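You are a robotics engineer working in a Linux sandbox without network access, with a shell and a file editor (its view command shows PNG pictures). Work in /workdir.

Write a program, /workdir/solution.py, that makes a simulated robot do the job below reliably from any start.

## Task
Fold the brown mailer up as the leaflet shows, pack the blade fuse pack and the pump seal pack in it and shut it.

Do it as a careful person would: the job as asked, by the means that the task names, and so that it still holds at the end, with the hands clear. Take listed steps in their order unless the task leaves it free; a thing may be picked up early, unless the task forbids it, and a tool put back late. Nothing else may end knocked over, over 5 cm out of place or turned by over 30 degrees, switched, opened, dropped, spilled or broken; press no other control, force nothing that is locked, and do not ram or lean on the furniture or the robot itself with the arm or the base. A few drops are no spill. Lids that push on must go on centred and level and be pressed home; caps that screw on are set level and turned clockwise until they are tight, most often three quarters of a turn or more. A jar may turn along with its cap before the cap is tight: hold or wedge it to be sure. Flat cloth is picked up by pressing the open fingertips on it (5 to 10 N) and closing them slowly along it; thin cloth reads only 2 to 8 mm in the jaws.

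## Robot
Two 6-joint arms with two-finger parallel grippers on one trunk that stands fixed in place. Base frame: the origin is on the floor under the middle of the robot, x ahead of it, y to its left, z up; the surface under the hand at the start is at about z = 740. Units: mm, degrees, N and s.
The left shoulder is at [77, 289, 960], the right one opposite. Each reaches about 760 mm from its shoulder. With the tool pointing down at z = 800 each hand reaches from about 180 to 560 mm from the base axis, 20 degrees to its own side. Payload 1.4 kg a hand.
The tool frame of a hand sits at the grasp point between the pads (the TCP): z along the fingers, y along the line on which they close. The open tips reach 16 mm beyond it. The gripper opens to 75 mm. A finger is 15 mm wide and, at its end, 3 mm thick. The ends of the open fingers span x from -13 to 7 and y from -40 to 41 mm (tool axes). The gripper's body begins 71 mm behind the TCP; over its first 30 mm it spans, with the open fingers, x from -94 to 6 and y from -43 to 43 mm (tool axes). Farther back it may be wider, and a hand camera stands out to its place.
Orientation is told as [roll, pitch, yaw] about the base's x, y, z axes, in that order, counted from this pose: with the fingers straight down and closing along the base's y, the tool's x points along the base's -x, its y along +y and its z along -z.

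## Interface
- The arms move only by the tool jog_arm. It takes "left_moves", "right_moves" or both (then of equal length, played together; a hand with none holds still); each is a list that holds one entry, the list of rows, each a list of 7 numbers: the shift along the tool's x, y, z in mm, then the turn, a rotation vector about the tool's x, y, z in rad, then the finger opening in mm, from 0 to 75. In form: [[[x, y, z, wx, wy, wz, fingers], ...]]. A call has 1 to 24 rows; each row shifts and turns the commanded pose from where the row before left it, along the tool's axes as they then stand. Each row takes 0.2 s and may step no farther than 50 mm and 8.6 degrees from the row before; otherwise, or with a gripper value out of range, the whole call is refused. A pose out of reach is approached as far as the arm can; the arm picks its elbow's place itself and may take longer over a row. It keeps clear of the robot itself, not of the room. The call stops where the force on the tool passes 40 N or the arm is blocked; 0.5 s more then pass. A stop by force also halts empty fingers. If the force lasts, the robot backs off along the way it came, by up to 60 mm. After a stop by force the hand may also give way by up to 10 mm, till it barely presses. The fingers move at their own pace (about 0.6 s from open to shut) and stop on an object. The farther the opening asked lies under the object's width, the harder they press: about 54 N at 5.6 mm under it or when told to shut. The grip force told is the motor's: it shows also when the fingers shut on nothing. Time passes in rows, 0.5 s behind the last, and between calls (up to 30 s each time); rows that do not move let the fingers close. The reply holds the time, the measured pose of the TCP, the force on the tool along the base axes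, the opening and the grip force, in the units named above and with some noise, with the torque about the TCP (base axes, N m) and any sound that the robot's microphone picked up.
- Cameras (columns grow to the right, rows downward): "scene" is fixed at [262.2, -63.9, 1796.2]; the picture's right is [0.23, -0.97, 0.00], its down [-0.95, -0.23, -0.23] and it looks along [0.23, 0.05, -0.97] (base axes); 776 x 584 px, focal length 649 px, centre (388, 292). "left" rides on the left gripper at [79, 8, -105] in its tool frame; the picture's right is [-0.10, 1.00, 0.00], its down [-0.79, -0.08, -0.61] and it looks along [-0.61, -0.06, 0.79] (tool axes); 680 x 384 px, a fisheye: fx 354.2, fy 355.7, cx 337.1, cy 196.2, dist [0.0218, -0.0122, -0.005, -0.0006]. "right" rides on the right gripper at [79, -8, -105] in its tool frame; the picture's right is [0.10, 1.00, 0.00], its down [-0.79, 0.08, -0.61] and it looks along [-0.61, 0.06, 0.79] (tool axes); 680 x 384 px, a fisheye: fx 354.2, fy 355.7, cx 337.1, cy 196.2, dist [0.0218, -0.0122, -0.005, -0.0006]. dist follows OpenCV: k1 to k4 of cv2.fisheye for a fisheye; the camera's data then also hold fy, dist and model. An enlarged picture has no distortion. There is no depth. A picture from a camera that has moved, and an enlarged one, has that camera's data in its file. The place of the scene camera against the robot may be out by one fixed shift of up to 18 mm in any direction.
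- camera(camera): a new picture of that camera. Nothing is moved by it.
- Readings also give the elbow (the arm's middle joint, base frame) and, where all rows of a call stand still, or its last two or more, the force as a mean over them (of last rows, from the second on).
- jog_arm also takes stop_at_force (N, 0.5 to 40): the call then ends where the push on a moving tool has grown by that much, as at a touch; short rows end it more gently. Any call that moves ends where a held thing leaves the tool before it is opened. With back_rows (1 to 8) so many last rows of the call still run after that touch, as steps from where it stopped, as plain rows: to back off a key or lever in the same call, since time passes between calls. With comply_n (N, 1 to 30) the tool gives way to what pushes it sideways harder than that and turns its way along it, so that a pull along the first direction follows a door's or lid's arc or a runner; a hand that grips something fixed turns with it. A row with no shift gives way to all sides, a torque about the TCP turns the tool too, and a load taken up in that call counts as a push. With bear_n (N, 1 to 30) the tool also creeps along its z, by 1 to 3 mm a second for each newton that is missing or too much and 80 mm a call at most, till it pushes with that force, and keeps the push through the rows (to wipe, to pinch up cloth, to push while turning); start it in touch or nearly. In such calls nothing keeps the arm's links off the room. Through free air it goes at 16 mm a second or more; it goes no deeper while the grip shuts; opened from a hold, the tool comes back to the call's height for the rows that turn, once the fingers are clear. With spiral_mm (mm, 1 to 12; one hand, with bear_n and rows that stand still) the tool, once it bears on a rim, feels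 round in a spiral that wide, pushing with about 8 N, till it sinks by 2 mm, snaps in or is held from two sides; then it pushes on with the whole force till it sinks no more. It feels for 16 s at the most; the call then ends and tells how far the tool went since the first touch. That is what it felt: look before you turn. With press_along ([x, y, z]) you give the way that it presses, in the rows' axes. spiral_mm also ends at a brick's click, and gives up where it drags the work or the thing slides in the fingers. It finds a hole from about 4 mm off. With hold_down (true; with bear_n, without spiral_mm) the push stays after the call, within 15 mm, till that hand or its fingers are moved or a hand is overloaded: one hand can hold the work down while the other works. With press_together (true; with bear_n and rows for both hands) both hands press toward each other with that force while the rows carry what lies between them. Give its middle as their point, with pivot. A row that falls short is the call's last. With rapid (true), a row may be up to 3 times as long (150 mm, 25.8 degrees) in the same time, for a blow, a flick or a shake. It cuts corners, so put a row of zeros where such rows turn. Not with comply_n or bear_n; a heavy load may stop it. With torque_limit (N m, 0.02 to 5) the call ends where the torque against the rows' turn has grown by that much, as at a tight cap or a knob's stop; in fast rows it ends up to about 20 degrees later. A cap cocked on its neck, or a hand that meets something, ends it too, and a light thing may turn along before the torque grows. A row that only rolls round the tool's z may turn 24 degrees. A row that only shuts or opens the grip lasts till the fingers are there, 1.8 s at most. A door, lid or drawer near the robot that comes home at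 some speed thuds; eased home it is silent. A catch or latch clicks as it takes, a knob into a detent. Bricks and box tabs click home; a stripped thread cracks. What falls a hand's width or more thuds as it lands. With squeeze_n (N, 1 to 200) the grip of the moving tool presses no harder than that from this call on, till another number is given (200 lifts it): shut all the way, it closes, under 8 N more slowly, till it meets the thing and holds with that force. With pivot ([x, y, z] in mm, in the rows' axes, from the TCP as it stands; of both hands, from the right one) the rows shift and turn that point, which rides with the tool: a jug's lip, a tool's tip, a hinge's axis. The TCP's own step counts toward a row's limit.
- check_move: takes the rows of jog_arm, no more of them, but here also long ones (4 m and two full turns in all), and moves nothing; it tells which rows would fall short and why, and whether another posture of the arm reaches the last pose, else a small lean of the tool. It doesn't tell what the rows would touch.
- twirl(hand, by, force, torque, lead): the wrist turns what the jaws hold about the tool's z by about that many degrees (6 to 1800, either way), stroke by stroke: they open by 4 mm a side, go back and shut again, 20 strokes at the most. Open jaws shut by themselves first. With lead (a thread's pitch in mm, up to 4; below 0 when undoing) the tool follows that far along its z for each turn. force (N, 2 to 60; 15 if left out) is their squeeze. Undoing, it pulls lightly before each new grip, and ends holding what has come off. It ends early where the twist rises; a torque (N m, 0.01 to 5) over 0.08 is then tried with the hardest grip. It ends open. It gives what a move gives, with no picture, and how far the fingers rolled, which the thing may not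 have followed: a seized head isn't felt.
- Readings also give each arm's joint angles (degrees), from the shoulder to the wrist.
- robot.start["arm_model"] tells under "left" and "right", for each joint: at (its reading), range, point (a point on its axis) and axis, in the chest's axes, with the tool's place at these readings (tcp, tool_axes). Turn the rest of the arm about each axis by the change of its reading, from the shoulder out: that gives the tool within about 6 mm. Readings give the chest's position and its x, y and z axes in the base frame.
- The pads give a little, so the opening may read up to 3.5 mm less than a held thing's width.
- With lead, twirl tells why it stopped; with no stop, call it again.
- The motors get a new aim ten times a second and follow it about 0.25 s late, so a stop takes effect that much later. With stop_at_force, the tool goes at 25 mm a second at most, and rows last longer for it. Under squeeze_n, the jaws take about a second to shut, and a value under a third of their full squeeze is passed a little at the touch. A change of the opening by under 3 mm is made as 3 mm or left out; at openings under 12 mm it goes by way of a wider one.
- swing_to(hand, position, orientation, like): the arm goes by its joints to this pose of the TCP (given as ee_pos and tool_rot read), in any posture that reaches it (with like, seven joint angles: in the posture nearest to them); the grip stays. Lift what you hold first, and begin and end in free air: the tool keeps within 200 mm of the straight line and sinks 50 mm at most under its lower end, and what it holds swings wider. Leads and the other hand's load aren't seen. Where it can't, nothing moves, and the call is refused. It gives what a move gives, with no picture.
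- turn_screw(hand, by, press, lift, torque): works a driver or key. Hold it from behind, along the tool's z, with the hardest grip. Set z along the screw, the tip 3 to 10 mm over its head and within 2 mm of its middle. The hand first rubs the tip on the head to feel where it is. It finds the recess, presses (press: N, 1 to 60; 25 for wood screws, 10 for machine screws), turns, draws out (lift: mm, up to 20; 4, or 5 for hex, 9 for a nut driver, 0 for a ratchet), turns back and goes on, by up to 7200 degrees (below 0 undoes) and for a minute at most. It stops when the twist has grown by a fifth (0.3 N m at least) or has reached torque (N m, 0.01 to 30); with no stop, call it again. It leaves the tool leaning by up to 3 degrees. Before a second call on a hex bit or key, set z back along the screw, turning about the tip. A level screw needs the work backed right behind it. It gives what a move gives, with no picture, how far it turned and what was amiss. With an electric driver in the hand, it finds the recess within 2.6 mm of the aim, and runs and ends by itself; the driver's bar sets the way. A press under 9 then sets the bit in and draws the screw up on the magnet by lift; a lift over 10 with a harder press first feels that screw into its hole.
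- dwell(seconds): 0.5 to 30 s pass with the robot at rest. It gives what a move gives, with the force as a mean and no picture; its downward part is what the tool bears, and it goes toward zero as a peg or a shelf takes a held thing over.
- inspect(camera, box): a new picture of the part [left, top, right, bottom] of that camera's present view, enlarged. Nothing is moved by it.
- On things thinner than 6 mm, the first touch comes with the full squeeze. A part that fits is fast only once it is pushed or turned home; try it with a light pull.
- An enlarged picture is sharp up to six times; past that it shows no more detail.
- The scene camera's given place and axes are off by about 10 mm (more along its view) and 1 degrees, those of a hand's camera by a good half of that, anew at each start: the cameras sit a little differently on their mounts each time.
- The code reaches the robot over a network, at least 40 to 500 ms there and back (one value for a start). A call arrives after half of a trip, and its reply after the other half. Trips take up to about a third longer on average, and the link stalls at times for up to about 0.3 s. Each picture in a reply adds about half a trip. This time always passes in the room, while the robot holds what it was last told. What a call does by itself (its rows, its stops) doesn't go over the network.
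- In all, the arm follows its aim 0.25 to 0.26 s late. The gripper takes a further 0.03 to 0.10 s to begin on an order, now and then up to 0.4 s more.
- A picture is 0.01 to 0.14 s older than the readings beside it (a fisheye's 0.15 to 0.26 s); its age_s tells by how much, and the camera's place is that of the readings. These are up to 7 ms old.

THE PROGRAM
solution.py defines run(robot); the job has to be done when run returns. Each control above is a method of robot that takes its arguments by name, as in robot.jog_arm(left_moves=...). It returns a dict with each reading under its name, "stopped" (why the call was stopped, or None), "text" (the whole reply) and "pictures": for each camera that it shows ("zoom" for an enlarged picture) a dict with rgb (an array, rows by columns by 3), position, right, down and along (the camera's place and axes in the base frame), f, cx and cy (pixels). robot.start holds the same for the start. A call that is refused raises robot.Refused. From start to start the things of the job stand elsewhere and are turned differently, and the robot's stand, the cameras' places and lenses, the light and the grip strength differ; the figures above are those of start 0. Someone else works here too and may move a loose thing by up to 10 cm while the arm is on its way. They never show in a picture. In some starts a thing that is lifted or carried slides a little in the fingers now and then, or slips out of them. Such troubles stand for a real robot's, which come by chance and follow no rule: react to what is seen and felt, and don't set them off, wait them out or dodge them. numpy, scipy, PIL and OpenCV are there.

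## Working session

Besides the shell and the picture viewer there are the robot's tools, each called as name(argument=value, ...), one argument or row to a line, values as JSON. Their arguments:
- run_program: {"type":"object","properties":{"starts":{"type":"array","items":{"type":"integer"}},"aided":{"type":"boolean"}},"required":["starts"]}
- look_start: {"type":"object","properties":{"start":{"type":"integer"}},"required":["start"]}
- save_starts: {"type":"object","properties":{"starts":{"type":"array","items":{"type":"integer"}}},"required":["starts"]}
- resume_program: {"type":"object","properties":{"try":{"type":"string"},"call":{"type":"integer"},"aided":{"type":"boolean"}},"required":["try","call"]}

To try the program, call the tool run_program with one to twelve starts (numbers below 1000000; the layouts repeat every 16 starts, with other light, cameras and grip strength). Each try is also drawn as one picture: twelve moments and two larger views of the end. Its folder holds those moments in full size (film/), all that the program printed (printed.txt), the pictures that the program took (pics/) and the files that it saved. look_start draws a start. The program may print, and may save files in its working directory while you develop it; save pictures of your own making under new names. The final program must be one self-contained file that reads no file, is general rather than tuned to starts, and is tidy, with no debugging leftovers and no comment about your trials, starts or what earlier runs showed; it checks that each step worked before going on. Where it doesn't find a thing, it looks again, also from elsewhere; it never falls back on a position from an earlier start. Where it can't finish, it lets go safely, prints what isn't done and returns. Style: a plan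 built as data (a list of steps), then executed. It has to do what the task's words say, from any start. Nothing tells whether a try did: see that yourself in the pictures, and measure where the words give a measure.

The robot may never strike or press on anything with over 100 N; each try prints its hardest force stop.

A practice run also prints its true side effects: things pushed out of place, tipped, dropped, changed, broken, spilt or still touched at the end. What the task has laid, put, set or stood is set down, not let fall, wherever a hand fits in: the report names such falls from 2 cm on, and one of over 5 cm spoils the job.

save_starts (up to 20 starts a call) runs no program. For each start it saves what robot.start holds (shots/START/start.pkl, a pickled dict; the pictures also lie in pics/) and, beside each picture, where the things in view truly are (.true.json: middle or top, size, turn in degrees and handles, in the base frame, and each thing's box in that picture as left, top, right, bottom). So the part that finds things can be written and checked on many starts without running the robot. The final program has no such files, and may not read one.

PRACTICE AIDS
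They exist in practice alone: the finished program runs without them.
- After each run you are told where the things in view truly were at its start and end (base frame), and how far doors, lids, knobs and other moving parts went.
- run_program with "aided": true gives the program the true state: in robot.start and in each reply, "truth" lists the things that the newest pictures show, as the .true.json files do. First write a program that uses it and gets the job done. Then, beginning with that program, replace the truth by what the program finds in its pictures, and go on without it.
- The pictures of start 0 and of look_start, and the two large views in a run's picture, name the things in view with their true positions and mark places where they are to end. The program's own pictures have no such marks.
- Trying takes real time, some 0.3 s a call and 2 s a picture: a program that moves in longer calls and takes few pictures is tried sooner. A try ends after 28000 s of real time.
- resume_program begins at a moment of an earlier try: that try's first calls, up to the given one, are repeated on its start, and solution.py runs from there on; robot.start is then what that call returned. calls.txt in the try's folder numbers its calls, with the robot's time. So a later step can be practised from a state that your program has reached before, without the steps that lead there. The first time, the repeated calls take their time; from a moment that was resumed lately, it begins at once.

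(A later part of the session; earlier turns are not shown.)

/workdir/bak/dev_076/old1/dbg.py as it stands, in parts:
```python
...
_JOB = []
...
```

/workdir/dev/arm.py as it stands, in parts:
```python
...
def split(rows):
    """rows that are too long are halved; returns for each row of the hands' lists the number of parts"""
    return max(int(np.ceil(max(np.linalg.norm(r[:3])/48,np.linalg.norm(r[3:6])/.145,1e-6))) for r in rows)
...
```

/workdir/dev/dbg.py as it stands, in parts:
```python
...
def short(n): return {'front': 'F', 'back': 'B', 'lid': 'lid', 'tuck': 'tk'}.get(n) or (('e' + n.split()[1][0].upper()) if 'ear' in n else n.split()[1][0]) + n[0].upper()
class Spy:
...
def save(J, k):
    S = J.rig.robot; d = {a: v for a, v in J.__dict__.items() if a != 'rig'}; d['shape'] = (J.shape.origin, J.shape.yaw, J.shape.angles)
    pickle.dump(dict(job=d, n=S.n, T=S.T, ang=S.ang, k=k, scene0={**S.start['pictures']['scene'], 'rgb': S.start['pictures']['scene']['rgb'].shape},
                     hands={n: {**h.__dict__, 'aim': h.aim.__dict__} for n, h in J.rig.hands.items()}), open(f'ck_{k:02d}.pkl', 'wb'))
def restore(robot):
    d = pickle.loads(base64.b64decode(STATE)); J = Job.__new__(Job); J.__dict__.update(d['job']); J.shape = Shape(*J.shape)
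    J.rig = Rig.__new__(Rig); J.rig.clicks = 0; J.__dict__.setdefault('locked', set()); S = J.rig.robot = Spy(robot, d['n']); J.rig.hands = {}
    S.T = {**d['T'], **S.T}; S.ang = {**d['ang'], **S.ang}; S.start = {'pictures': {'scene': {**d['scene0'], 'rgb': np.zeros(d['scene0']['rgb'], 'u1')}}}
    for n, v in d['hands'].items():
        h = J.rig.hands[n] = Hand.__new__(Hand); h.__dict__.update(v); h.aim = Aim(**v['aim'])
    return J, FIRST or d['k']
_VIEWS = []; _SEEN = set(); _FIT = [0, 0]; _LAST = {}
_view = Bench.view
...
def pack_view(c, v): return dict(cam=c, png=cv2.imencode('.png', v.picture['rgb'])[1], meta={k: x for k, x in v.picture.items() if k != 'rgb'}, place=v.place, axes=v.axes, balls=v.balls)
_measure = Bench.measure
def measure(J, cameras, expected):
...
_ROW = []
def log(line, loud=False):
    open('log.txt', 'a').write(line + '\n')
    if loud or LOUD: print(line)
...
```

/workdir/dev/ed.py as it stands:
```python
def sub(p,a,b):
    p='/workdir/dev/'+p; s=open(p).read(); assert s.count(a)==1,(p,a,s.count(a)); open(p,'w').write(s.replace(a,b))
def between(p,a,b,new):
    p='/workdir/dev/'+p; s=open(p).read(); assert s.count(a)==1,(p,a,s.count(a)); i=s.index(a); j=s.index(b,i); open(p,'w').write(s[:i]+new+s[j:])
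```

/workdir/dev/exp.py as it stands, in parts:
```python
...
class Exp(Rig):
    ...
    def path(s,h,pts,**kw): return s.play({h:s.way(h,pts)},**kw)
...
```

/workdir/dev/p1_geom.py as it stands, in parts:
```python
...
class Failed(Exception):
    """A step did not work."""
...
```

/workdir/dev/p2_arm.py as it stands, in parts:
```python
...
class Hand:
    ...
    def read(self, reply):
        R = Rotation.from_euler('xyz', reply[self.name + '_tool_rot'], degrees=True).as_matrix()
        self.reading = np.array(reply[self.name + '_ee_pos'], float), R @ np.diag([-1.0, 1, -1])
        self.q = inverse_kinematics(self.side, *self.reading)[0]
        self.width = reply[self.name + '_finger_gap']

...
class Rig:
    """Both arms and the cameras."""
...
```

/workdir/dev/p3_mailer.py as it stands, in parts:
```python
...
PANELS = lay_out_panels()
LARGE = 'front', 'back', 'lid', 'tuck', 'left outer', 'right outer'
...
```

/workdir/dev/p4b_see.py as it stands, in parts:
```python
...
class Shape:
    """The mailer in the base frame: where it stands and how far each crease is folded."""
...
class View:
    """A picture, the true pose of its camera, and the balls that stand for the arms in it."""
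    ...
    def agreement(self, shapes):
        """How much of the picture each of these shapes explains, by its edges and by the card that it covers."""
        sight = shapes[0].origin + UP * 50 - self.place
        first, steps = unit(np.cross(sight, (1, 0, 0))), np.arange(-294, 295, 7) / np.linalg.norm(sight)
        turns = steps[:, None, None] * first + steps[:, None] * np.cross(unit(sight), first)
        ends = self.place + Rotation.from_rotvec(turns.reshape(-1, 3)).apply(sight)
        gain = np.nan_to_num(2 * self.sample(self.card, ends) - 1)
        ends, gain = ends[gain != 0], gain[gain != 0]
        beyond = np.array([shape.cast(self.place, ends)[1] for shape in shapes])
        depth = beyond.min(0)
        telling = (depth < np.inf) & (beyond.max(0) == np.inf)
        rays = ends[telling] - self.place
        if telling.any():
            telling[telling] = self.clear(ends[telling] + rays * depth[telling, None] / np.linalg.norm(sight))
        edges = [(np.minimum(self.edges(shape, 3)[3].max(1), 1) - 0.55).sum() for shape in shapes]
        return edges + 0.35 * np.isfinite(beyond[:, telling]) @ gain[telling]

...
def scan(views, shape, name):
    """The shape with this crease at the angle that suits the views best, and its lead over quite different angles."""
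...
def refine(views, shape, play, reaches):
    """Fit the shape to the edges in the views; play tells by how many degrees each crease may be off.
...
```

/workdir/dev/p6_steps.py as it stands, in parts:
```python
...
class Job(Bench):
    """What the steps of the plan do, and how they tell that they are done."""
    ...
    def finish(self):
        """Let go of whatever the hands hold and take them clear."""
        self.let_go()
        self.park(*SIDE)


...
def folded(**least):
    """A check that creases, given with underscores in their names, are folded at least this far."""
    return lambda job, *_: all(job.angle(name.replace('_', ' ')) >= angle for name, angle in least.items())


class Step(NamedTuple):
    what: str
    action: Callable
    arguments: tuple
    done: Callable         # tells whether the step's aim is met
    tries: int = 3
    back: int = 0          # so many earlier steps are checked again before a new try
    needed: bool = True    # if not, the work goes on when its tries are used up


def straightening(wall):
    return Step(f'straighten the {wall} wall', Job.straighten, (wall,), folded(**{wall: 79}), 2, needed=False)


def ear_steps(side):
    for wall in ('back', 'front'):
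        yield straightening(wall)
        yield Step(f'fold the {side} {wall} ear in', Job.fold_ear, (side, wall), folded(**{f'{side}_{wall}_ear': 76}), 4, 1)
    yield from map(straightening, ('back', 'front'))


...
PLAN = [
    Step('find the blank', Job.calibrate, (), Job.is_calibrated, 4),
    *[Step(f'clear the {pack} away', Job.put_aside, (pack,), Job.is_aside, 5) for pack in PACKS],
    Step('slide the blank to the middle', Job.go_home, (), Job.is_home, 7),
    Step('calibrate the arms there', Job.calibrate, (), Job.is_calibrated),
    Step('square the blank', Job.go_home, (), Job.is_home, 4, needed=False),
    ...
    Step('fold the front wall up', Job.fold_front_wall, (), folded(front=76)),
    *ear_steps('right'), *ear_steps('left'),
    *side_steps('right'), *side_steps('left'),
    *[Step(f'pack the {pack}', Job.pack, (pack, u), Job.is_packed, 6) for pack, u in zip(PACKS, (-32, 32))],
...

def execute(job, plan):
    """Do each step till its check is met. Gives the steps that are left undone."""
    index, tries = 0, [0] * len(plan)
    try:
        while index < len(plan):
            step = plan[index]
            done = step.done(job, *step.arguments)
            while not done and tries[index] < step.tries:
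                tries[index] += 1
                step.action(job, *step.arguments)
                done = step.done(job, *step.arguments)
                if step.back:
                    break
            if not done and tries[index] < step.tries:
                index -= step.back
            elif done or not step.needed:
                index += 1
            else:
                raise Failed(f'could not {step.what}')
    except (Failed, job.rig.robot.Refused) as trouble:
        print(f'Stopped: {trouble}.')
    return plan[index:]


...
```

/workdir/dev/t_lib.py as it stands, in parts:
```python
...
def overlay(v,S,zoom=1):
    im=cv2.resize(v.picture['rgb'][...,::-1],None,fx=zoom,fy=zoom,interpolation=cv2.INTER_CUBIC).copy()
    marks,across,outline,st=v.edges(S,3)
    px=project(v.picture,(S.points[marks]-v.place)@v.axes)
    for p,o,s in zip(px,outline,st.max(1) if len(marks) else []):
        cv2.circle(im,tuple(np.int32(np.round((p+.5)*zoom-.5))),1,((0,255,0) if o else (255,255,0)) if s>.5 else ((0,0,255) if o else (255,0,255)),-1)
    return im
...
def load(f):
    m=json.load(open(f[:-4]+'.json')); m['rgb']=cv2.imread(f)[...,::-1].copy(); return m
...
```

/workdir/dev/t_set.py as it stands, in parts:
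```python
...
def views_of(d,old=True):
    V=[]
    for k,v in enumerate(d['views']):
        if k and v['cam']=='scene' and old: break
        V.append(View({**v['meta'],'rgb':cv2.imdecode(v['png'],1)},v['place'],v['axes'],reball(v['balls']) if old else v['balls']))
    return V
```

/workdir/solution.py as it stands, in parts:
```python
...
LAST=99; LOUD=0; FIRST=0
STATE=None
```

```bash
cd /workdir && cat dev/dbg.py dev/fake.py dev/mk.sh dev/ed.py dev/t_lib.py dev/t_set.py
```

```text
# ======================= development only
import pickle, base64, sys
np.set_printoptions(precision=1, suppress=True, linewidth=200)
TN = {'front wall': 'front', 'back wall': 'back', 'tuck flap': 'tuck', 'lid': 'lid'}
for _n in SIDE:
    TN.update({f'{_n} front ear': f'{_n} front ear', f'{_n} back ear': f'{_n} back ear', f'{_n} outer wall': f'{_n} outer',
               f'{_n} wall top': f'{_n} top', f'{_n} inner wall': f'{_n} inner', f'{_n} lid wing': f'{_n} wing'})
def short(n): return {'front': 'F', 'back': 'B', 'lid': 'lid', 'tuck': 'tk'}.get(n) or (('e' + n.split()[1][0].upper()) if 'ear' in n else n.split()[1][0]) + n[0].upper()
class Spy:
    def __init__(s, robot, n=0):
        s._r, s.n, s.start, s.Refused, s.T, s.ang, s.seen = robot, n, robot.start, robot.Refused, {}, {}, []
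        s.upd(robot.start)
    def upd(s, r):
        s.time = r.get('time', getattr(s, 'time', 0))
        if r.get('truth') is not None:
            s.seen = []
            for t in r['truth']:
                s.T[t['name']] = t
                if 'now' in t and t['name'][13:] in TN: s.ang[TN[t['name'][13:]]] = t['now']; s.seen.append(TN[t['name'][13:]])
    def __getattr__(s, k):
        f = getattr(s._r, k)
        def g(**a):
            r = f(**a); s.n += 1; s.upd(r)
            if k != 'camera' and k != 'inspect' and not globals().get('FAKE'):
                for l in r['text'].split('\n'):
                    if l and not l.startswith(('time', 'left_', 'right_', 'chest', 'left joints', 'right joints', 'stops so far')): log(f'  >>#{s.n} ' + l[:170], not re.search('held thing|click', l))
            return r
        return g
def gripper_cloud(gap):
    P = []; L = []
    for z in (16, 12, 8, 4, 0, -5, -10, -15, -21, -28, -35, -42, -50, -56):
        t = np.interp(-z, [-16, 0, 15, 28, 42, 56], [2, 5, 9, 16, 26, 26]); x0 = np.interp(-z, [-16, 25, 40, 50], [-5, -43, -62, -94])
        for x in np.linspace(x0, 6.5, int((6.5 - x0) / 7) + 2):
            for s in (-1, 1):
                for y in (0, t): P.append([x, s * (gap / 2 + y), z]); L.append('tip' if z > -1 else 'finger')
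    def box(x0, x1, y0, y1, z0, z1, name):
        for x in np.linspace(x0, x1, int((x1 - x0) / 11) + 2):
            for y in np.linspace(y0, y1, int((y1 - y0) / 11) + 2):
                for z in np.linspace(z0, z1, int((z1 - z0) / 11) + 2):
                    if x in (x0, x1) or y in (y0, y1) or z in (z0, z1): P.append([x, y, z]); L.append(name)
    box(-94, 6, -43, 43, -85, -56, 'body'); box(77, 97, -12, 12, -125, -98, 'cam'); box(-15, 77, -5, 5, -127, -117, 'stalk')
    for z in np.linspace(-200, -85, 10):
        for a in np.arange(0, 360, 24): P.append([-44 + 31 * cos(a), 31 * sin(a), z]); L.append('wrist')
    return np.array(P), np.array(L)
_CL = {}
def cloud(aim):
    g = int(round(aim.gap / 3) * 3)
    if g not in _CL: _CL[g] = gripper_cloud(g)
    return aim.tcp + _CL[g][0] @ aim.R.T, _CL[g][1]
ARMS = 42; _JOB = []
def check_aims(rig, paths):
    from scipy.spatial import cKDTree
    worst = {}
    def note(k, v, txt):
        if k not in worst or v < worst[k][0]: worst[k] = (v, txt)
    def cmd(n, a):
        q = inverse_kinematics(SIDE[n], a.tcp, a.R)[0]; p, R = forward_kinematics(SIDE[n], q + levers(SIDE[n], q, a.point) @ a.push / STIFFNESS)[:2]
        return Aim(p + R @ vec(1, 0, 16), R, a.gap)
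    for k in range(max(map(len, paths.values()))):
        A = {n: (paths[n][min(k, len(paths[n]) - 1)] if n in paths else rig.hands[n].aim) for n in SIDE}
        for tag, B in (('', A), ('cmd', {n: cmd(n, a) for n, a in A.items()})):
            C = {n: cloud(a) for n, a in B.items()}
            for n in paths:
                a = B[n]; q, m = inverse_kinematics(SIDE[n], a.tcp, a.R); P, L = C[n]
                if m < 3 or not 12 < q[4] < 165: note(n + ' ik', m, f'{tag} wp{k} q={q}')
                h = np.maximum(P[:, 0] - 163, P[:, 2] - 865); i = h.argmin()
                if h[i] < 6: note(n + ' chest', h[i], f'{tag} wp{k} {L[i]}')
                h = np.where(L == 'tip', 99, P[:, 2] - TABLE - (L != 'finger') * 4); i = h.argmin()
                if h[i] < 1 and not tag: note(n + ' table', h[i], f'wp{k} {L[i]}')
            d, j = cKDTree(C['left'][0]).query(C['right'][0]); d = d - 22 * (np.isin(C['right'][1], ('cam', 'stalk')) | np.isin(C['left'][1][j], ('cam', 'stalk'))); i = d.argmin()
            if d[i] < 14: note('hands', d[i], f"{tag} wp{k} R {C['right'][1][i]} L {C['left'][1][j[i]]}")
            if not tag and _JOB and globals().get('FAKE'):
                for n in paths:
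                    a = B[n]; ax, at = forward_kinematics(SIDE[n], inverse_kinematics(SIDE[n], a.tcp, a.R)[0])[2:]; o = -SIDE[n] * ax[4]; e1 = ax[3]; e2 = np.cross(o, e1)
                    mot = np.array([at[4] + o * d + r * (cos(t) * e1 + sin(t) * e2) for d in (35, 55, 78, 100) for t in range(0, 360, 20) for r in (16, 33)])
                    keep = ~np.isin(C[n][1], ('tip', 'finger')); P = np.r_[C[n][0][keep], mot]; L = np.r_[C[n][1][keep], ['motor'] * len(mot)]; sh = _JOB[0].shape
                    for j, name in enumerate(NAMES):
                        Q = (P - sh.t[j]) @ sh.R[j]; near = np.flatnonzero(np.abs(Q[:, 2] - 1.35) < 14)
                        for i in near:
                            e = max(0, -cv2.pointPolygonTest(np.float32(PANELS[name][3]), (float(Q[i, 0]), float(Q[i, 1])), True)); d = np.hypot(e, Q[i, 2] - 1.35) - 1.35
                            if d < 10: note(f'{n} {L[i]} vs {name}', d, f'wp{k}')
                    if mot[:, 2].min() < TABLE + 25: note(n + ' motor table', mot[:, 2].min() - TABLE, f'wp{k}')
            K = {}
            for n, a in B.items():
                ax, at = forward_kinematics(SIDE[n], inverse_kinematics(SIDE[n], a.tcp, a.R)[0])[2:]; o = -SIDE[n] * ax[4]
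                K[n] = np.r_[np.linspace(at[2], at[3], 14), np.linspace(at[3], at[4], 4), np.linspace(at[4], at[4] + 80 * o, 5), np.linspace(at[3], at[4] + 80 * o, 5)]
            d = min(cKDTree(K['left']).query(K['right'])[0].min() - 76, *(cKDTree(K[n]).query(C[OTHER[n]][0])[0].min() - 38 for n in SIDE))
            if d < ARMS: note('arms', d, f'{tag} wp{k}')
    for k, (v, txt) in worst.items(): log(f'  !! {sys._getframe(4).f_code.co_name}:{sys._getframe(4).f_lineno} {k} {v:.0f} {txt}', globals().get('FAKE'))
_move = Rig.move
def _checked(s, paths, **o):
    check_aims(s, paths); return _move(s, paths, **o)
Rig.move = _checked

HOLDS['floor'] = ((25, 6, 0), (90, 35, 12), 28, 105)
def save(J, k):
    S = J.rig.robot; d = {a: v for a, v in J.__dict__.items() if a != 'rig'}; d['shape'] = (J.shape.origin, J.shape.yaw, J.shape.angles)
    pickle.dump(dict(job=d, n=S.n, T=S.T, ang=S.ang, k=k, scene0={**S.start['pictures']['scene'], 'rgb': S.start['pictures']['scene']['rgb'].shape},
                     hands={n: {**h.__dict__, 'aim': h.aim.__dict__} for n, h in J.rig.hands.items()}), open(f'ck_{k:02d}.pkl', 'wb'))
def restore(robot):
    d = pickle.loads(base64.b64decode(STATE)); J = Job.__new__(Job); J.__dict__.update(d['job']); J.shape = Shape(*J.shape)
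    J.rig = Rig.__new__(Rig); J.rig.clicks = 0; J.__dict__.setdefault('locked', set()); S = J.rig.robot = Spy(robot, d['n']); J.rig.hands = {}
    S.T = {**d['T'], **S.T}; S.ang = {**d['ang'], **S.ang}; S.start = {'pictures': {'scene': {**d['scene0'], 'rgb': np.zeros(d['scene0']['rgb'], 'u1')}}}
    for n, v in d['hands'].items():
        h = J.rig.hands[n] = Hand.__new__(Hand); h.__dict__.update(v); h.aim = Aim(**v['aim'])
    return J, FIRST or d['k']
_VIEWS = []; _SEEN = set(); _FIT = [0, 0]; _LAST = {}
_view = Bench.view
def view(J, camera, enlarged=False):
    v = _view(J, camera, enlarged); _VIEWS.append((camera, v)); _SEEN.update(J.rig.robot.seen); del _VIEWS[:-5]; return v
Bench.view = view
_refine = refine
def refine(*a):
    r = _refine(*a); _FIT[:] = r[1:]; return r
def pack_view(c, v): return dict(cam=c, png=cv2.imencode('.png', v.picture['rgb'])[1], meta={k: x for k, x in v.picture.items() if k != 'rgb'}, place=v.place, axes=v.axes, balls=v.balls)
_measure = Bench.measure
def measure(J, cameras, expected):
    if globals().get('FAKE'):
        J.shape = Shape(J.shape.origin, J.shape.yaw, {**J.shape.angles, **expected}); return True
    S = J.rig.robot; del _VIEWS[:]; _SEEN.clear(); b = J.shape; ok = _measure(J, cameras, expected); s = J.shape; m = S.T.get('brown mailer')
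    pickle.dump(dict(views=[pack_view(*v) for v in _VIEWS], before=(b.origin, b.yaw, b.angles), after=(s.origin, s.yaw, s.angles), expected=expected, ok=ok, ang=dict(S.ang), seen=set(_SEEN), T=dict(S.T)), open(f'see_{S.n:04d}.pkl', 'wb'))
    out = ''
    for n in NAMES[1:]:
        t = S.ang.get(n) if n in _SEEN else None; a = s.angles[n]
        if n in expected or abs(a - _LAST.get(n, 0)) > 4 or t is not None and abs(t - a) > 5: out += f' {short(n)}={a:.0f}' + (f'({t:.0f})' if t is not None and abs(t - a) > 2 else ''); _LAST[n] = a
    line = f"{'' if ok else 'BAD '}{s.origin[0]:.0f},{s.origin[1]:.0f},{s.yaw:.0f}" + (f" d{s.origin[0] - m['centre'][0]:.0f},{s.origin[1] - m['centre'][1]:.0f},{s.yaw - m['yaw']:.0f}" + (f" tilt{m['tilt']}" if m['tilt'] else '') if m else '') + f' q{_FIT[0]:.2f}/{_FIT[1]}' + out
    log(f'   #{S.n} {line}', not ok); _ROW.append(out.strip()); return ok
Bench.measure = measure
_ROW = []
def log(line, loud=False):
    open('log.txt', 'a').write(line + '\n')
    if loud or LOUD: print(line)
_calibrate = calibrate
def calibrate(hands, views, *a):
    r = _calibrate(hands, views, *a); log(f'   cal {[len(v) for v in views.values()]} {r[2]:.2f}'); return r
_run = Bench.run
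def traced(J, paths, **o):
    r = _checked(J, paths, **o); f = sys._getframe(1)
    while f.f_code.co_name in ('run', 'follow', 'carry'): f = f.f_back
    job = f.f_locals.get('self'); S = J.robot; out = ''
    if isinstance(job, Bench):
        for n in paths:
            w = job.way(n); out += f' {n[0]}{w.tip().round()} e{(w.tip() - w.local(w.hand.aim)).round()} p{w.flip * (w.M.T @ w.hand.aim.push)} g{w.hand.width:.0f}'.replace('. ', ' ').replace('.]', ']').replace('  ', ' ').replace('[ ', '[')
    ch = ' '.join(f'{short(n)}={a:.0f}' for n, a in S.ang.items() if abs(a - _TR.get(n, 0)) > 1.5); _TR.update({n: a for n, a in S.ang.items() if abs(a - _TR.get(n, 0)) > 1.5}); m = S.T.get('brown mailer')
    open('log.txt', 'a').write(f"      .{S.n} {f.f_code.co_name}{'' if r else ' STOP'}{out} | {ch} | {'%.0f %.0f %.0f' % (*m['centre'][:2], m['yaw']) if m else ''}{' tilt%s' % m['tilt'] if m and m['tilt'] else ''}\n"); return r
_TR = {}
Rig.move = traced
def run(robot):
    J, first = restore(robot) if STATE and robot.start['time'] > 5 else (Job(Spy(robot)), 0); S = J.rig.robot; summary = []; _JOB.append(J)
    for k, step in enumerate(PLAN):
        if k < first: continue
        if k >= LAST: break
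        save(J, k); log(f'{k} {step[0]} call {S.n} t={S.time:.0f}'); count = [0]; del _ROW[:]
        def act(*a): count[0] += 1; return step[1](*a)
        try: perform(J, (step[0], act, *step[2:]))
        except (Failed, robot.Refused) as e:
            log(f'FAILED {k} {step[0]} call {S.n}: {e} | {_ROW[-4:]}', True); break
        finally:
            if count[0]: summary.append(f'{k}' + '+' * (count[0] - 1))
    else: k += 1; J.finish()
    save(J, k) if k >= LAST else None
    print('steps', *summary, 'DONE' if k == len(PLAN) else '', f't={S.time:.0f}')
"""kinematic dry run of solution.py: python3 dev/fake.py [start]"""
import sys,pickle,json,numpy as np,os
sys.path.insert(0,'/workdir'); os.makedirs('/tmp/fake',exist_ok=True); os.chdir('/tmp/fake')
import solution as S
from scipy.spatial.transform import Rotation as Rot
class Fake:
    class Refused(Exception): pass
    def __init__(s,n):
        s.start=pickle.load(open(f'/workdir/shots/{n}/start.pkl','rb')); s.start['truth']=json.load(open([f'/workdir/shots/{n}/pics/'+f for f in os.listdir(f'/workdir/shots/{n}/pics') if 'scene' in f and 'true' in f][0]))['things']
        s.P={h:[np.array(s.start[h+'_ee_pos']),Rot.from_euler('xyz',s.start[h+'_tool_rot'],degrees=True).as_matrix()@np.diag([-1.,1,-1]),75] for h in S.SIDE}; s.t=0
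        if S.STATE:
            d=pickle.loads(S.base64.b64decode(S.STATE)); s.start['truth']=None
            for h in S.SIDE: s.P[h]=[*d['hands'][h]['command'],d['hands'][h]['opening']]
    def reply(s):
        s.start["time"]=100 if S.STATE else 0
        r=dict(text='click' if sys._getframe(1).f_code.co_name=='jog_arm' else '',stopped=None,time=s.t)
        for h,(p,R,g) in s.P.items():
            r[h+'_ee_pos']=p; r[h+'_tool_rot']=Rot.from_matrix(R@np.diag([-1.,1,-1])).as_euler('xyz',degrees=True); r[h+'_finger_gap']=g; r[h+'_joint angles']=[0]*7
        return r
    def jog_arm(s,**k):
        for h in S.SIDE:
            for r in k.get(h+'_moves',[[]])[0]:
                assert np.linalg.norm(r[:3])<50 and np.linalg.norm(r[3:6])<.15 and 0<=r[6]<=75
                p,R,_=s.P[h]; s.P[h]=[p+R@r[:3],R@S.rot(r[3:6]),r[6]]
        s.t+=.7+.2*len((k.get('left_moves') or k.get('right_moves'))[0]); return s.reply()
    def swing_to(s,**k): return s.reply()
    def dwell(s,seconds): s.t+=seconds; return s.reply()
    def camera(s,camera): return dict(pictures={camera:dict(s.start['pictures'][camera])})
S.FAKE=True
_here=S.Hand.here
def here(self,finger=0): return self.aim.by_finger(finger) if hasattr(self,"aim") else _here(self,finger)
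S.Hand.here=here
S.FAKE=True
n=int(sys.argv[1]) if sys.argv[1:] else 12; F=Fake(n); T={t['name']:t for t in json.load(open(f'/workdir/shots/{n}/pics/000_scene.true.json'))['things']}
EDGE={0:225,1:200,2:265,3:295,4:165,5:275,6:170,7:335,8:250,9:265,10:175,11:145,12:230,13:180,14:145,15:225}
P={k:(S.vec(*T[k]['centre'][:2],740),T[k]['yaw']) for k in S.PACKS}; packed=set()
def survey(J):
    J.park(*S.SIDE)
    if J.surveyed is None: m=T['brown mailer']; J.shape=S.Shape(S.vec(*m['centre'][:2],740),m['yaw'],J.shape.angles)
    return True
S.Bench.survey=survey; S.table_front=lambda v:EDGE[n]; S.Bench.view=lambda *a:None; S.find_pack=lambda v,k,*a:P[k]
_grip=S.Rig.grip
def grip(s,name,o,sq=200):
    _grip(s,name,o,sq); k='blade fuse pack' if name=='left' else 'pump seal pack'; f=sys._getframe(1).f_code.co_name
    if f=='put_aside': P[k]=(s.hands[name].aim.tip*S.vec(1,1,0)+S.UP*740,0)
    if f=='pack': packed.add(k)
    if sq==12: s.hands[name].width=50
    return s.hands[name].width
S.Rig.grip=grip; S.Job.is_packed=lambda J,k:k in packed
if os.path.exists('log.txt'): os.remove('log.txt')
F.start["time"]=100 if S.STATE else 0
S.run(F)
#!/bin/bash
# mk.sh LAST LOUD [checkpoint.pkl [FIRST]]   (development build)
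cd /workdir; cat dev/p[0-9]*_*.py dev/dbg.py > solution.py; echo "LAST=$1; LOUD=$2; FIRST=${4:-0}" >> solution.py
if [ -n "$3" ]; then echo "STATE='$(base64 -w0 $3)'" >> solution.py; python3 -c "import pickle;print('call',pickle.load(open('$3','rb'))['n'])"; else echo "STATE=None" >> solution.py; fi
python3 -m py_compile solution.py
def sub(p,a,b):
    p='/workdir/dev/'+p; s=open(p).read(); assert s.count(a)==1,(p,a,s.count(a)); open(p,'w').write(s.replace(a,b))
def between(p,a,b,new):
    p='/workdir/dev/'+p; s=open(p).read(); assert s.count(a)==1,(p,a,s.count(a)); i=s.index(a); j=s.index(b,i); open(p,'w').write(s[:i]+new+s[j:])
import sys,pickle,json,glob,time
for f in ('p1_geom','p2_arm','p3_mailer','p4_vision','p4b_see'): exec(open(f'/workdir/dev/{f}.py').read())
np.set_printoptions(precision=1,suppress=True,linewidth=200)
def overlay(v,S,zoom=1):
    im=cv2.resize(v.picture['rgb'][...,::-1],None,fx=zoom,fy=zoom,interpolation=cv2.INTER_CUBIC).copy()
    marks,across,outline,st=v.edges(S,3)
    px=project(v.picture,(S.points[marks]-v.place)@v.axes)
    for p,o,s in zip(px,outline,st.max(1) if len(marks) else []):
        cv2.circle(im,tuple(np.int32(np.round((p+.5)*zoom-.5))),1,((0,255,0) if o else (255,255,0)) if s>.5 else ((0,0,255) if o else (255,0,255)),-1)
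    return im
def short(n): return {'front': 'F', 'back': 'B', 'lid': 'lid', 'tuck': 'tk'}.get(n) or (('e' + n.split()[1][0].upper()) if 'ear' in n else n.split()[1][0]) + n[0].upper()
def load(f):
    m=json.load(open(f[:-4]+'.json')); m['rgb']=cv2.imread(f)[...,::-1].copy(); return m
def calview(f,ck):
    p=load(f); d=pickle.load(open(ck,'rb')); n=f.split('_')[-1][:-4]; place,axes=camera_pose(p)
    if n not in SIDE: return View(p,place+d['job']['scene'][0],d['job']['scene'][1]@axes,np.zeros((1,4)))
    h=Hand.__new__(Hand); h.__dict__.update(d['hands'][n]); h.aim=Aim(**{**h.aim,'push':(0,0,0)}); R=rot(rotvec(axes))@h.mount[1].T; h.q=inverse_kinematics(h.side,place-R@h.mount[0],R)[0]
    return View(p,*h.camera(),np.zeros((1,4)))
def unpack(d):
    return [View({**v['meta'],'rgb':cv2.imdecode(v['png'],1)},v['place'],v['axes'],v['balls']) for v in d['views']]
"""offline re-run of scans on saved measures"""
exec(open('/workdir/dev/t_lib.py').read())
import os
def reball(b):
    out=[]; i=0
    while i<len(b):
        whole = i+46<len(b) and b[i+46,3]==30
        if whole:
            L=b[i+51:i+72,:3]; out+=[b[i:i+51],np.array(arm_balls(L[0],L[6],L[13],L[20]))]; i+=72
        else: out.append(b[i:i+46]); i+=46
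    return np.concatenate(out)
def views_of(d,old=True):
    V=[]
    for k,v in enumerate(d['views']):
        if k and v['cam']=='scene' and old: break
        V.append(View({**v['meta'],'rgb':cv2.imdecode(v['png'],1)},v['place'],v['axes'],reball(v['balls']) if old else v['balls']))
    return V
```

```bash
cd /workdir && python3 - <<'E'
exec(open('dev/ed.py').read())
between('p6_steps.py','def execute(job, plan):','    except (Failed, job.rig.robot.Refused)','''def execute(job, plan):
    """Do each step till its check is met. Gives the steps that are left undone."""
    index, tries = 0, [0] * len(plan)
    try:
        while index < len(plan):
            step = plan[index]
            done = step.done(job, *step.arguments)
            if not done and tries[index] < step.tries:
                tries[index] += 1
                step.action(job, *step.arguments)
                index -= step.back
            elif done or not step.needed:
                index += 1
            else:
                raise Failed(f'could not {step.what}')
''')
sub('p6_steps.py',"    back: int = 0          # so many earlier steps are checked again before a new try","    back: int = 0          # so many earlier steps are checked again after each try")
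sub('p6_steps.py',"    yield from map(straightening, ('back', 'front'))\n","")
sub('p6_steps.py',"    *ear_steps('right'), *ear_steps('left'),\n","    *ear_steps('right'), *ear_steps('left'), straightening('back'),\n")
sub('p4b_see.py',"        return edges + 0.35 * np.isfinite(beyond[:, telling]) @ gain[telling]","        return 0.35 * (np.isfinite(beyond[:, telling]) @ gain[telling]) + edges")
# dbg
between('dbg.py','_refine = refine','def pack_view','''_support = View.support
def support(v, shape):
    r = _support(v, shape); _FIT.append(r); return r
View.support = support
''')
between('dbg.py','def measure(J, cameras, expected):','    out = \'\'','''def measure(J, views, expected):
    if globals().get('FAKE'):
        J.shape = Shape(J.shape.origin, J.shape.yaw, {**J.shape.angles, **expected}); return 99
    S = J.rig.robot; b = J.shape; lead = _measure(J, views, expected); ok = lead is not None; s = J.shape; m = S.T.get('brown mailer')
    fd = np.sum(_FIT[-len(views):], 0); del _FIT[:]; _SEEN = set().union(*[v.seen for v in views])
    pickle.dump(dict(views=[pack_view(v.cam, v) for v in views], before=(b.origin, b.yaw, b.angles), after=(s.origin, s.yaw, s.angles), expected=expected, ok=ok, lead=lead, locked=set(J.locked), ang=dict(S.ang), seen=set(_SEEN), T=dict(S.T)), open(f'see_{S.n:04d}.pkl', 'wb'))
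''')
sub('dbg.py',"f' q{_FIT[0]:.2f}/{_FIT[1]}' + out","f' q{fd[0]}/{fd[1]} v{len(views)}' + (f' L{lead:.0f}' if ok and lead < 99 else '') + out")
sub('dbg.py',"_ROW.append(out.strip()); return ok","_ROW.append(out.strip()); return lead")
sub('dbg.py',"_VIEWS = []; _SEEN = set(); _FIT = [0, 0]; _LAST = {}","_FIT = []; _LAST = {}")
sub('dbg.py',"    v = _view(J, camera, enlarged); _VIEWS.append((camera, v)); _SEEN.update(J.rig.robot.seen); del _VIEWS[:-5]; return v","    v = _view(J, camera, enlarged); v.cam, v.seen = camera, set(J.rig.robot.seen); return v")
sub('dbg.py',"J.__dict__.setdefault('locked', set());","J.__dict__.setdefault('locked', set()); J.__dict__.setdefault('loose', set());")
s=open('dev/dbg.py').read(); i=s.index('def run(robot):')
s=s[:i]+'''class Enough(Exception): pass
def run(robot):
    J, first = restore(robot) if STATE and robot.start['time'] > 5 else (Job(Spy(robot)), 0); S = J.rig.robot; summary = []; _JOB.append(J); plan = []; saved = set(); count = {}
    def wrap(k, step):
        def act(J, *a):
            count[k] = count.get(k, 0) + 1
            if k >= LAST: save(J, k); raise Enough
            if k not in saved: save(J, k); saved.add(k)
            summary.append(k); log(f'{k} {step.what} call {S.n} t={S.time:.0f}'); del _ROW[:]; J.count = count[k]
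            return step.action(J, *a)
        def done(J, *a):
            return True if k < first and not summary else step.done(J, *a)
        return step._replace(action=act, done=done)
    try:
        undone = execute(J, [wrap(k, s) for k, s in enumerate(PLAN)])
        if undone: log(f'FAILED {len(PLAN) - len(undone)} {undone[0].what} call {S.n} | {_ROW[-4:]}', True)
        else: J.finish()
    except Enough: undone = 1
    print('steps', *summary, '' if undone else 'DONE', f't={S.time:.0f}')
'''
open('dev/dbg.py','w').write(s)
sub('fake.py',"S.Rig.grip=grip; S.Job.is_packed=lambda J,k:k in packed","S.Rig.grip=grip; S.PLAN=[s._replace(done=lambda J,k,_:k in packed) if s.done is S.Job.is_packed else s for s in S.PLAN]")
E
dev/mk.sh 99 0 && export OMP_NUM_THREADS=1 && time python3 dev/fake.py 12 && python3 - <<'E'
import sys; sys.path.insert(0,'/workdir'); import solution as S
print([(k,s.what) for k,s in enumerate(S.PLAN)])
E
```

```text
  !! fold_front_wall:1371 right motor vs tuck 8 wp8
  !! fold_ear:1396 right body vs right wing 5 wp0
  !! fold_ear:1396 right body vs right wing 10 wp0
  !! fold_ear:1396 right body vs right front ear 9 wp0
  !! fold_ear:1396 right body vs right front ear 7 wp0
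  !! fold_ear:1396 right body vs right front ear 7 wp0
  !! fold_ear:1396 right body vs right front ear 7 wp0
  !! fold_ear:1403 right body vs right front ear 8 wp0
  !! fold_ear:1396 left body vs left wing 5 wp0
  !! fold_ear:1396 left body vs left wing 10 wp0
  !! fold_ear:1396 left body vs left front ear 9 wp0
  !! fold_ear:1396 left body vs left front ear 7 wp0
  !! fold_ear:1396 left body vs left front ear 7 wp0
  !! fold_ear:1396 left body vs left front ear 7 wp0
  !! fold_ear:1403 left body vs left front ear 8 wp0
  !! fold_wing:1558 left body vs tuck 8 wp0
  !! fold_wing:1558 left body vs left wing 7 wp0
  !! fold_wing:1560 left body vs tuck 7 wp1
  !! fold_wing:1560 left body vs left wing 6 wp1
  !! fold_wing:1563 left body vs tuck 7 wp0
  !! fold_wing:1563 left body vs left wing 6 wp0
  !! fold_wing:1558 right body vs tuck 8 wp0
  !! fold_wing:1558 right body vs right wing 7 wp0
  !! fold_wing:1560 right body vs tuck 7 wp1
  !! fold_wing:1560 right body vs right wing 6 wp1
  !! fold_wing:1563 right body vs tuck 7 wp0
  !! fold_wing:1563 right body vs right wing 6 wp0
  !! fold_tuck:1581 right ik -9  wp2 q=[ 26.3  49.4  30.   96.6  67.3 -61.6]
  !! tilt_lid:1609 right body vs tuck 1 wp0
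  !! tilt_lid:1609 right body vs tuck -1 wp0
  !! tilt_lid:1611 right body vs tuck 7 wp0
  !! tuck_in:1630 right body vs tuck -0 wp0
  !! tuck_in:1630 right body vs tuck -1 wp0
  !! tuck_in:1639 right body vs lid 1 wp2
  !! tuck_in:1639 right body vs tuck -1 wp2
  !! shut_lid:1656 right body vs lid 2 wp0
  !! shut_lid:1656 right body vs tuck -1 wp0
  !! shut_lid:1656 right body vs lid 2 wp0
  !! shut_lid:1656 right body vs tuck -1 wp0
  !! shut_lid:1656 right body vs lid 2 wp0
  !! shut_lid:1656 right body vs tuck -1 wp0
  !! shut_lid:1657 right body vs lid 2 wp0
  !! shut_lid:1657 right body vs tuck -1 wp0
  !! release:1022 right body vs lid 2 wp0
  !! release:1022 right body vs tuck -1 wp0
steps 0 1 3 3 4 6 7 8 10 12 14 16 18 19 20 21 22 23 24 25 26 27 28 29 30 31 32 DONE t=905
[(0, 'find the blank'), (1, 'clear the blade fuse pack away'), (2, 'clear the pump seal pack away'), (3, 'slide the blank to the middle'), (4, 'calibrate the arms there'), (5, 'square the blank'), (6, 'lift the front and back walls'), (7, 'fold the back wall up'), (8, 'fold the front wall up'), (9, 'straighten the back wall'), (10, 'fold the right back ear in'), (11, 'straighten the front wall'), (12, 'fold the right front ear in'), (13, 'straighten the back wall'), (14, 'fold the left back ear in'), (15, 'straighten the front wall'), (16, 'fold the left front ear in'), (17, 'straighten the back wall'), (18, 'lift the right side'), (19, 'roll the right side wall in'), (20, 'lock the right side wall'), (21, 'lift the left side'), (22, 'roll the left side wall in'), (23, 'lock the left side wall'), (24, 'pack the blade fuse pack'), (25, 'pack the pump seal pack'), (26, 'crease the left wing'), (27, 'fold the left wing'), (28, 'crease the right wing'), (29, 'fold the right wing'), (30, 'fold the tuck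 flap'), (31, 'tilt the lid'), (32, 'shut the lid')]
real	0m10.853s
user	0m10.427s
sys	0m0.157s
```

```bash
cd /workdir && ls runs | tail -20 && grep -v '^      \.\|!!' runs/076*_9*/log.txt 2>/dev/null | tail -30; ls runs/076* | head -30
```

```text
064_start12
065_start12
066_start12
067_start12
068_start12
069_start12
070_start12
071_start12
072_start3
073_start12
074_start12
075_start12
076_start1
076_start11
076_start13
076_start3
076_start6
076_start7
076_start8
076_start9
runs/076_start1:
calls.txt
ck_00.pkl
ck_01.pkl
ck_02.pkl
ck_03.pkl
ck_04.pkl
ck_05.pkl
ck_06.pkl
ck_07.pkl
ck_08.pkl
ck_09.pkl
ck_10.pkl
ck_11.pkl
ck_12.pkl
ck_13.pkl
ck_14.pkl
ck_15.pkl
ck_16.pkl
ck_17.pkl
ck_18.pkl
ck_19.pkl
ck_20.pkl
ck_21.pkl
ck_22.pkl
ck_23.pkl
ck_24.pkl
ck_25.pkl
ck_26.pkl
ck_27.pkl
```

```bash
cd /workdir && export OMP_NUM_THREADS=1 && cat > /tmp/e2.py <<'E'
exec(open('/workdir/dev/t_set.py').read())
exec(open('/workdir/dev/p5_base.py').read())
class B(Bench):
    def __init__(s): pass
    def view(s,*a): return s.V[0]
for run in sys.argv[1:]:
    for f in sorted(glob.glob(f'/workdir/runs/{run}/see_*.pkl')):
        d=pickle.load(open(f,'rb'))
        if not any('top' in k for k in d['expected']): continue
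        for skip in (0,1):
            J=B(); J.V=views_of(d,old='lead' not in d); J.shape=Shape(*d['before']); side=list(d['expected'])[0].split()[0]
            J.locked={'right'} if side=='left' else set()
            ex={k:v for k,v in d['expected'].items() if not(skip and 'top' in k)}
            t=time.time(); lead=J.measure(J.V,ex)
            print(run,f[-8:-4],skip,lead and round(lead,1),[(round(J.shape.angles[f'{side} {p}']),round(d['ang'].get(f'{side} {p}',-1))) for p in ('outer','top','inner')],len(J.V),round(time.time()-t,1))
E
python3 /tmp/e2.py 076_start1 076_start11 076_start13 076_start9 & python3 /tmp/e2.py 076_start3 076_start6 076_start7 076_start8 075_start12; wait
```

```text
076_start3 0353 0 30.6 [(92, 90), (80, 79), (100, 100)] 3 1.7
076_start3 0353 1 2.4 [(100, 90), (52, 79), (70, 100)] 3 2.4
076_start8 0386 0 7.7 [(89, 90), (78, 75), (102, 104)] 3 1.7
076_start8 0386 1 12.8 [(89, 90), (79, 75), (101, 104)] 3 1.2
076_start8 0450 0 22.1 [(90, 90), (77, 80), (101, 100)] 3 1.6
076_start8 0450 1 21.9 [(90, 90), (78, 80), (100, 100)] 3 1.1
076_start1 0357 0 14.4 [(89, 90), (80, 75), (101, 104)] 3 1.7
076_start1 0357 1 20.6 [(89, 90), (79, 75), (102, 104)] 3 1.2
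076_start1 0425 0 20.5 [(90, 90), (78, 80), (100, 100)] 3 1.7
076_start1 0425 1 18.2 [(91, 90), (76, 80), (102, 100)] 3 1.2
076_start11 0362 0 1.6 [(97, 90), (57, 78), (73, 101)] 3 3.4
076_start11 0362 1 1.6 [(97, 90), (56, 78), (73, 101)] 3 2.3
076_start11 0427 0 1.6 [(88, 90), (85, 80), (108, 99)] 3 1.6
076_start11 0427 1 4.9 [(89, 90), (79, 80), (105, 99)] 3 1.1
076_start13 0363 0 11.6 [(88, 90), (79, 74), (101, 106)] 3 1.6
076_start13 0363 1 20.3 [(88, 90), (79, 74), (102, 106)] 3 1.1
076_start13 0429 0 11.7 [(91, 90), (79, 80), (99, 100)] 3 1.8
076_start13 0429 1 9.3 [(91, 90), (75, 80), (102, 100)] 3 1.2
076_start9 0414 0 13.3 [(89, 90), (78, 69), (102, 109)] 3 1.6
076_start9 0414 1 11.2 [(98, 90), (79, 69), (102, 109)] 3 1.1
```

```bash
cd /workdir && export OMP_NUM_THREADS=1 && cat > /tmp/e3.py <<'E'
exec(open('/workdir/dev/t_set.py').read())
d=pickle.load(open(sys.argv[1],'rb')); V=views_of(d,old='lead' not in d)
sh=Shape(*d['before']); sh=Shape(sh.origin,sh.yaw,{**sh.angles,**d['expected']})
print(d['before'][:2],d['after'][:2],d['T']['brown mailer']['centre'],d['T']['brown mailer']['yaw'])
play={name: 6 if name in d['expected'] or name in LARGE and angle > 15 else 1.5 for name, angle in sh.angles.items()}
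fit=refine(V,sh,play,(14,8,4))[0]
print({short(k):round(v) for k,v in fit.angles.items()}); print({short(k):round(v) for k,v in d['ang'].items()})
for name in d['expected']:
    angles=np.arange(-5,111,5); shapes=[fit.folded(name,a) for a in angles]
    if 'inner' in name: shapes=[t.folded(PANELS[name][0],.75*t.angles[name]) for t in shapes]
    print(name)
    for v in V: s=v.agreement(shapes); print((s-s.max()).round())
    fit=scan(V,fit,name)[0]
ims=[cv2.resize(overlay(v,Shape(fit.origin,fit.yaw,{**fit.angles,**d['ang']})),(776,584) if k==0 else (1020,576)) for k,v in enumerate(V)]
W=np.zeros((1170,2040,3),'u1'); W[:584,:776]=ims[0]
for k,im in enumerate(ims[1:3]): W[590:590+576,1020*k:1020*k+1020]=im
cv2.imwrite('/tmp/m.png',W)
E
python3 /tmp/e3.py runs/076_start11/see_0362.pkl
```

```text
(array([367.2,   4. , 740. ]), np.float64(-91.13346571187378)) (array([385. ,  20.3, 740. ]), np.float64(-97.34741200027645)) [395.0, 11.0, 741.0] -99.0
{'F': 89, 'B': 85, 'lid': 8, 'tk': -2, 'eFL': 101, 'eBL': 100, 'wL': 0, 'oL': -1, 'tL': 0, 'iL': 0, 'eFR': 91, 'eBR': 89, 'wR': 1, 'oR': 89, 'tR': 80, 'iR': 99}
{'oR': 90, 'eBR': 90, 'tR': 78, 'iR': 101, 'eFR': 90, 'B': 87, 'oL': 1, 'tL': 0, 'iL': 0, 'wR': 1, 'eFL': 94, 'F': 87, 'eBL': 87, 'wL': 0, 'lid': 6, 'tk': 0}
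right outer
[-108. -108. -108. -108. -106. -104. -102. -103. -107. -107. -110. -107. -106. -102.  -95.  -81.  -70.  -43.  -20.  -15.    0.  -16.  -51.  -51.]
[-26. -27. -27. -25. -24. -24. -22. -24. -16.  -8. -10. -10.  -9. -11. -13. -11.  -6.  -3.   0.  -0.  -1.  -1. -17. -19.]
[-151. -150. -142. -133. -119. -100.  -70.  -47.  -48.  -58.  -65.  -69.  -67.  -65.  -60.  -58.  -34.  -26.   -9.    0.   -8.  -11.  -17.  -16.]
right top
[-35. -28. -28. -26. -25. -14.  -4.  -4.  -2.  -1.   0.  -0.  -5.  -5.  -4.  -4.  -4.  -4.  -5. -17. -32. -47. -52. -55.]
[-33. -32. -31. -29. -29. -30. -29. -24. -20. -16. -17. -19. -20. -19. -18. -16. -15. -14.  -8. -11.  -5.  -5.   0.  -4.]
[-36. -24. -17. -17. -17. -17. -17. -12.  -2.  -2.  -2.  -1.  -7.  -6.  -6.   0.  -0.  -7.  -7. -15. -15. -24. -29. -38.]
right inner
[-28. -25. -30. -35. -38. -30. -30. -30. -12. -13. -12. -11. -10.  -8.  -6.  -4.  -2.  -1.   0.  -5.  -4.  -3.  -4. -31.]
[-31. -32. -31. -30. -27. -26. -19. -15.  -2.  -6. -15. -16. -13.  -7.  -6.  -2.  -7. -10. -14. -14.  -7.  -5.   0.  -2.]
[-101. -102. -102. -100.  -97.  -94.  -88.  -81.  -63.  -37.  -29.  -26.  -17.   -1.   -1.   -0.    0.   -1.   -6.   -0.   -0.   -0.   -8.   -8.]
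```

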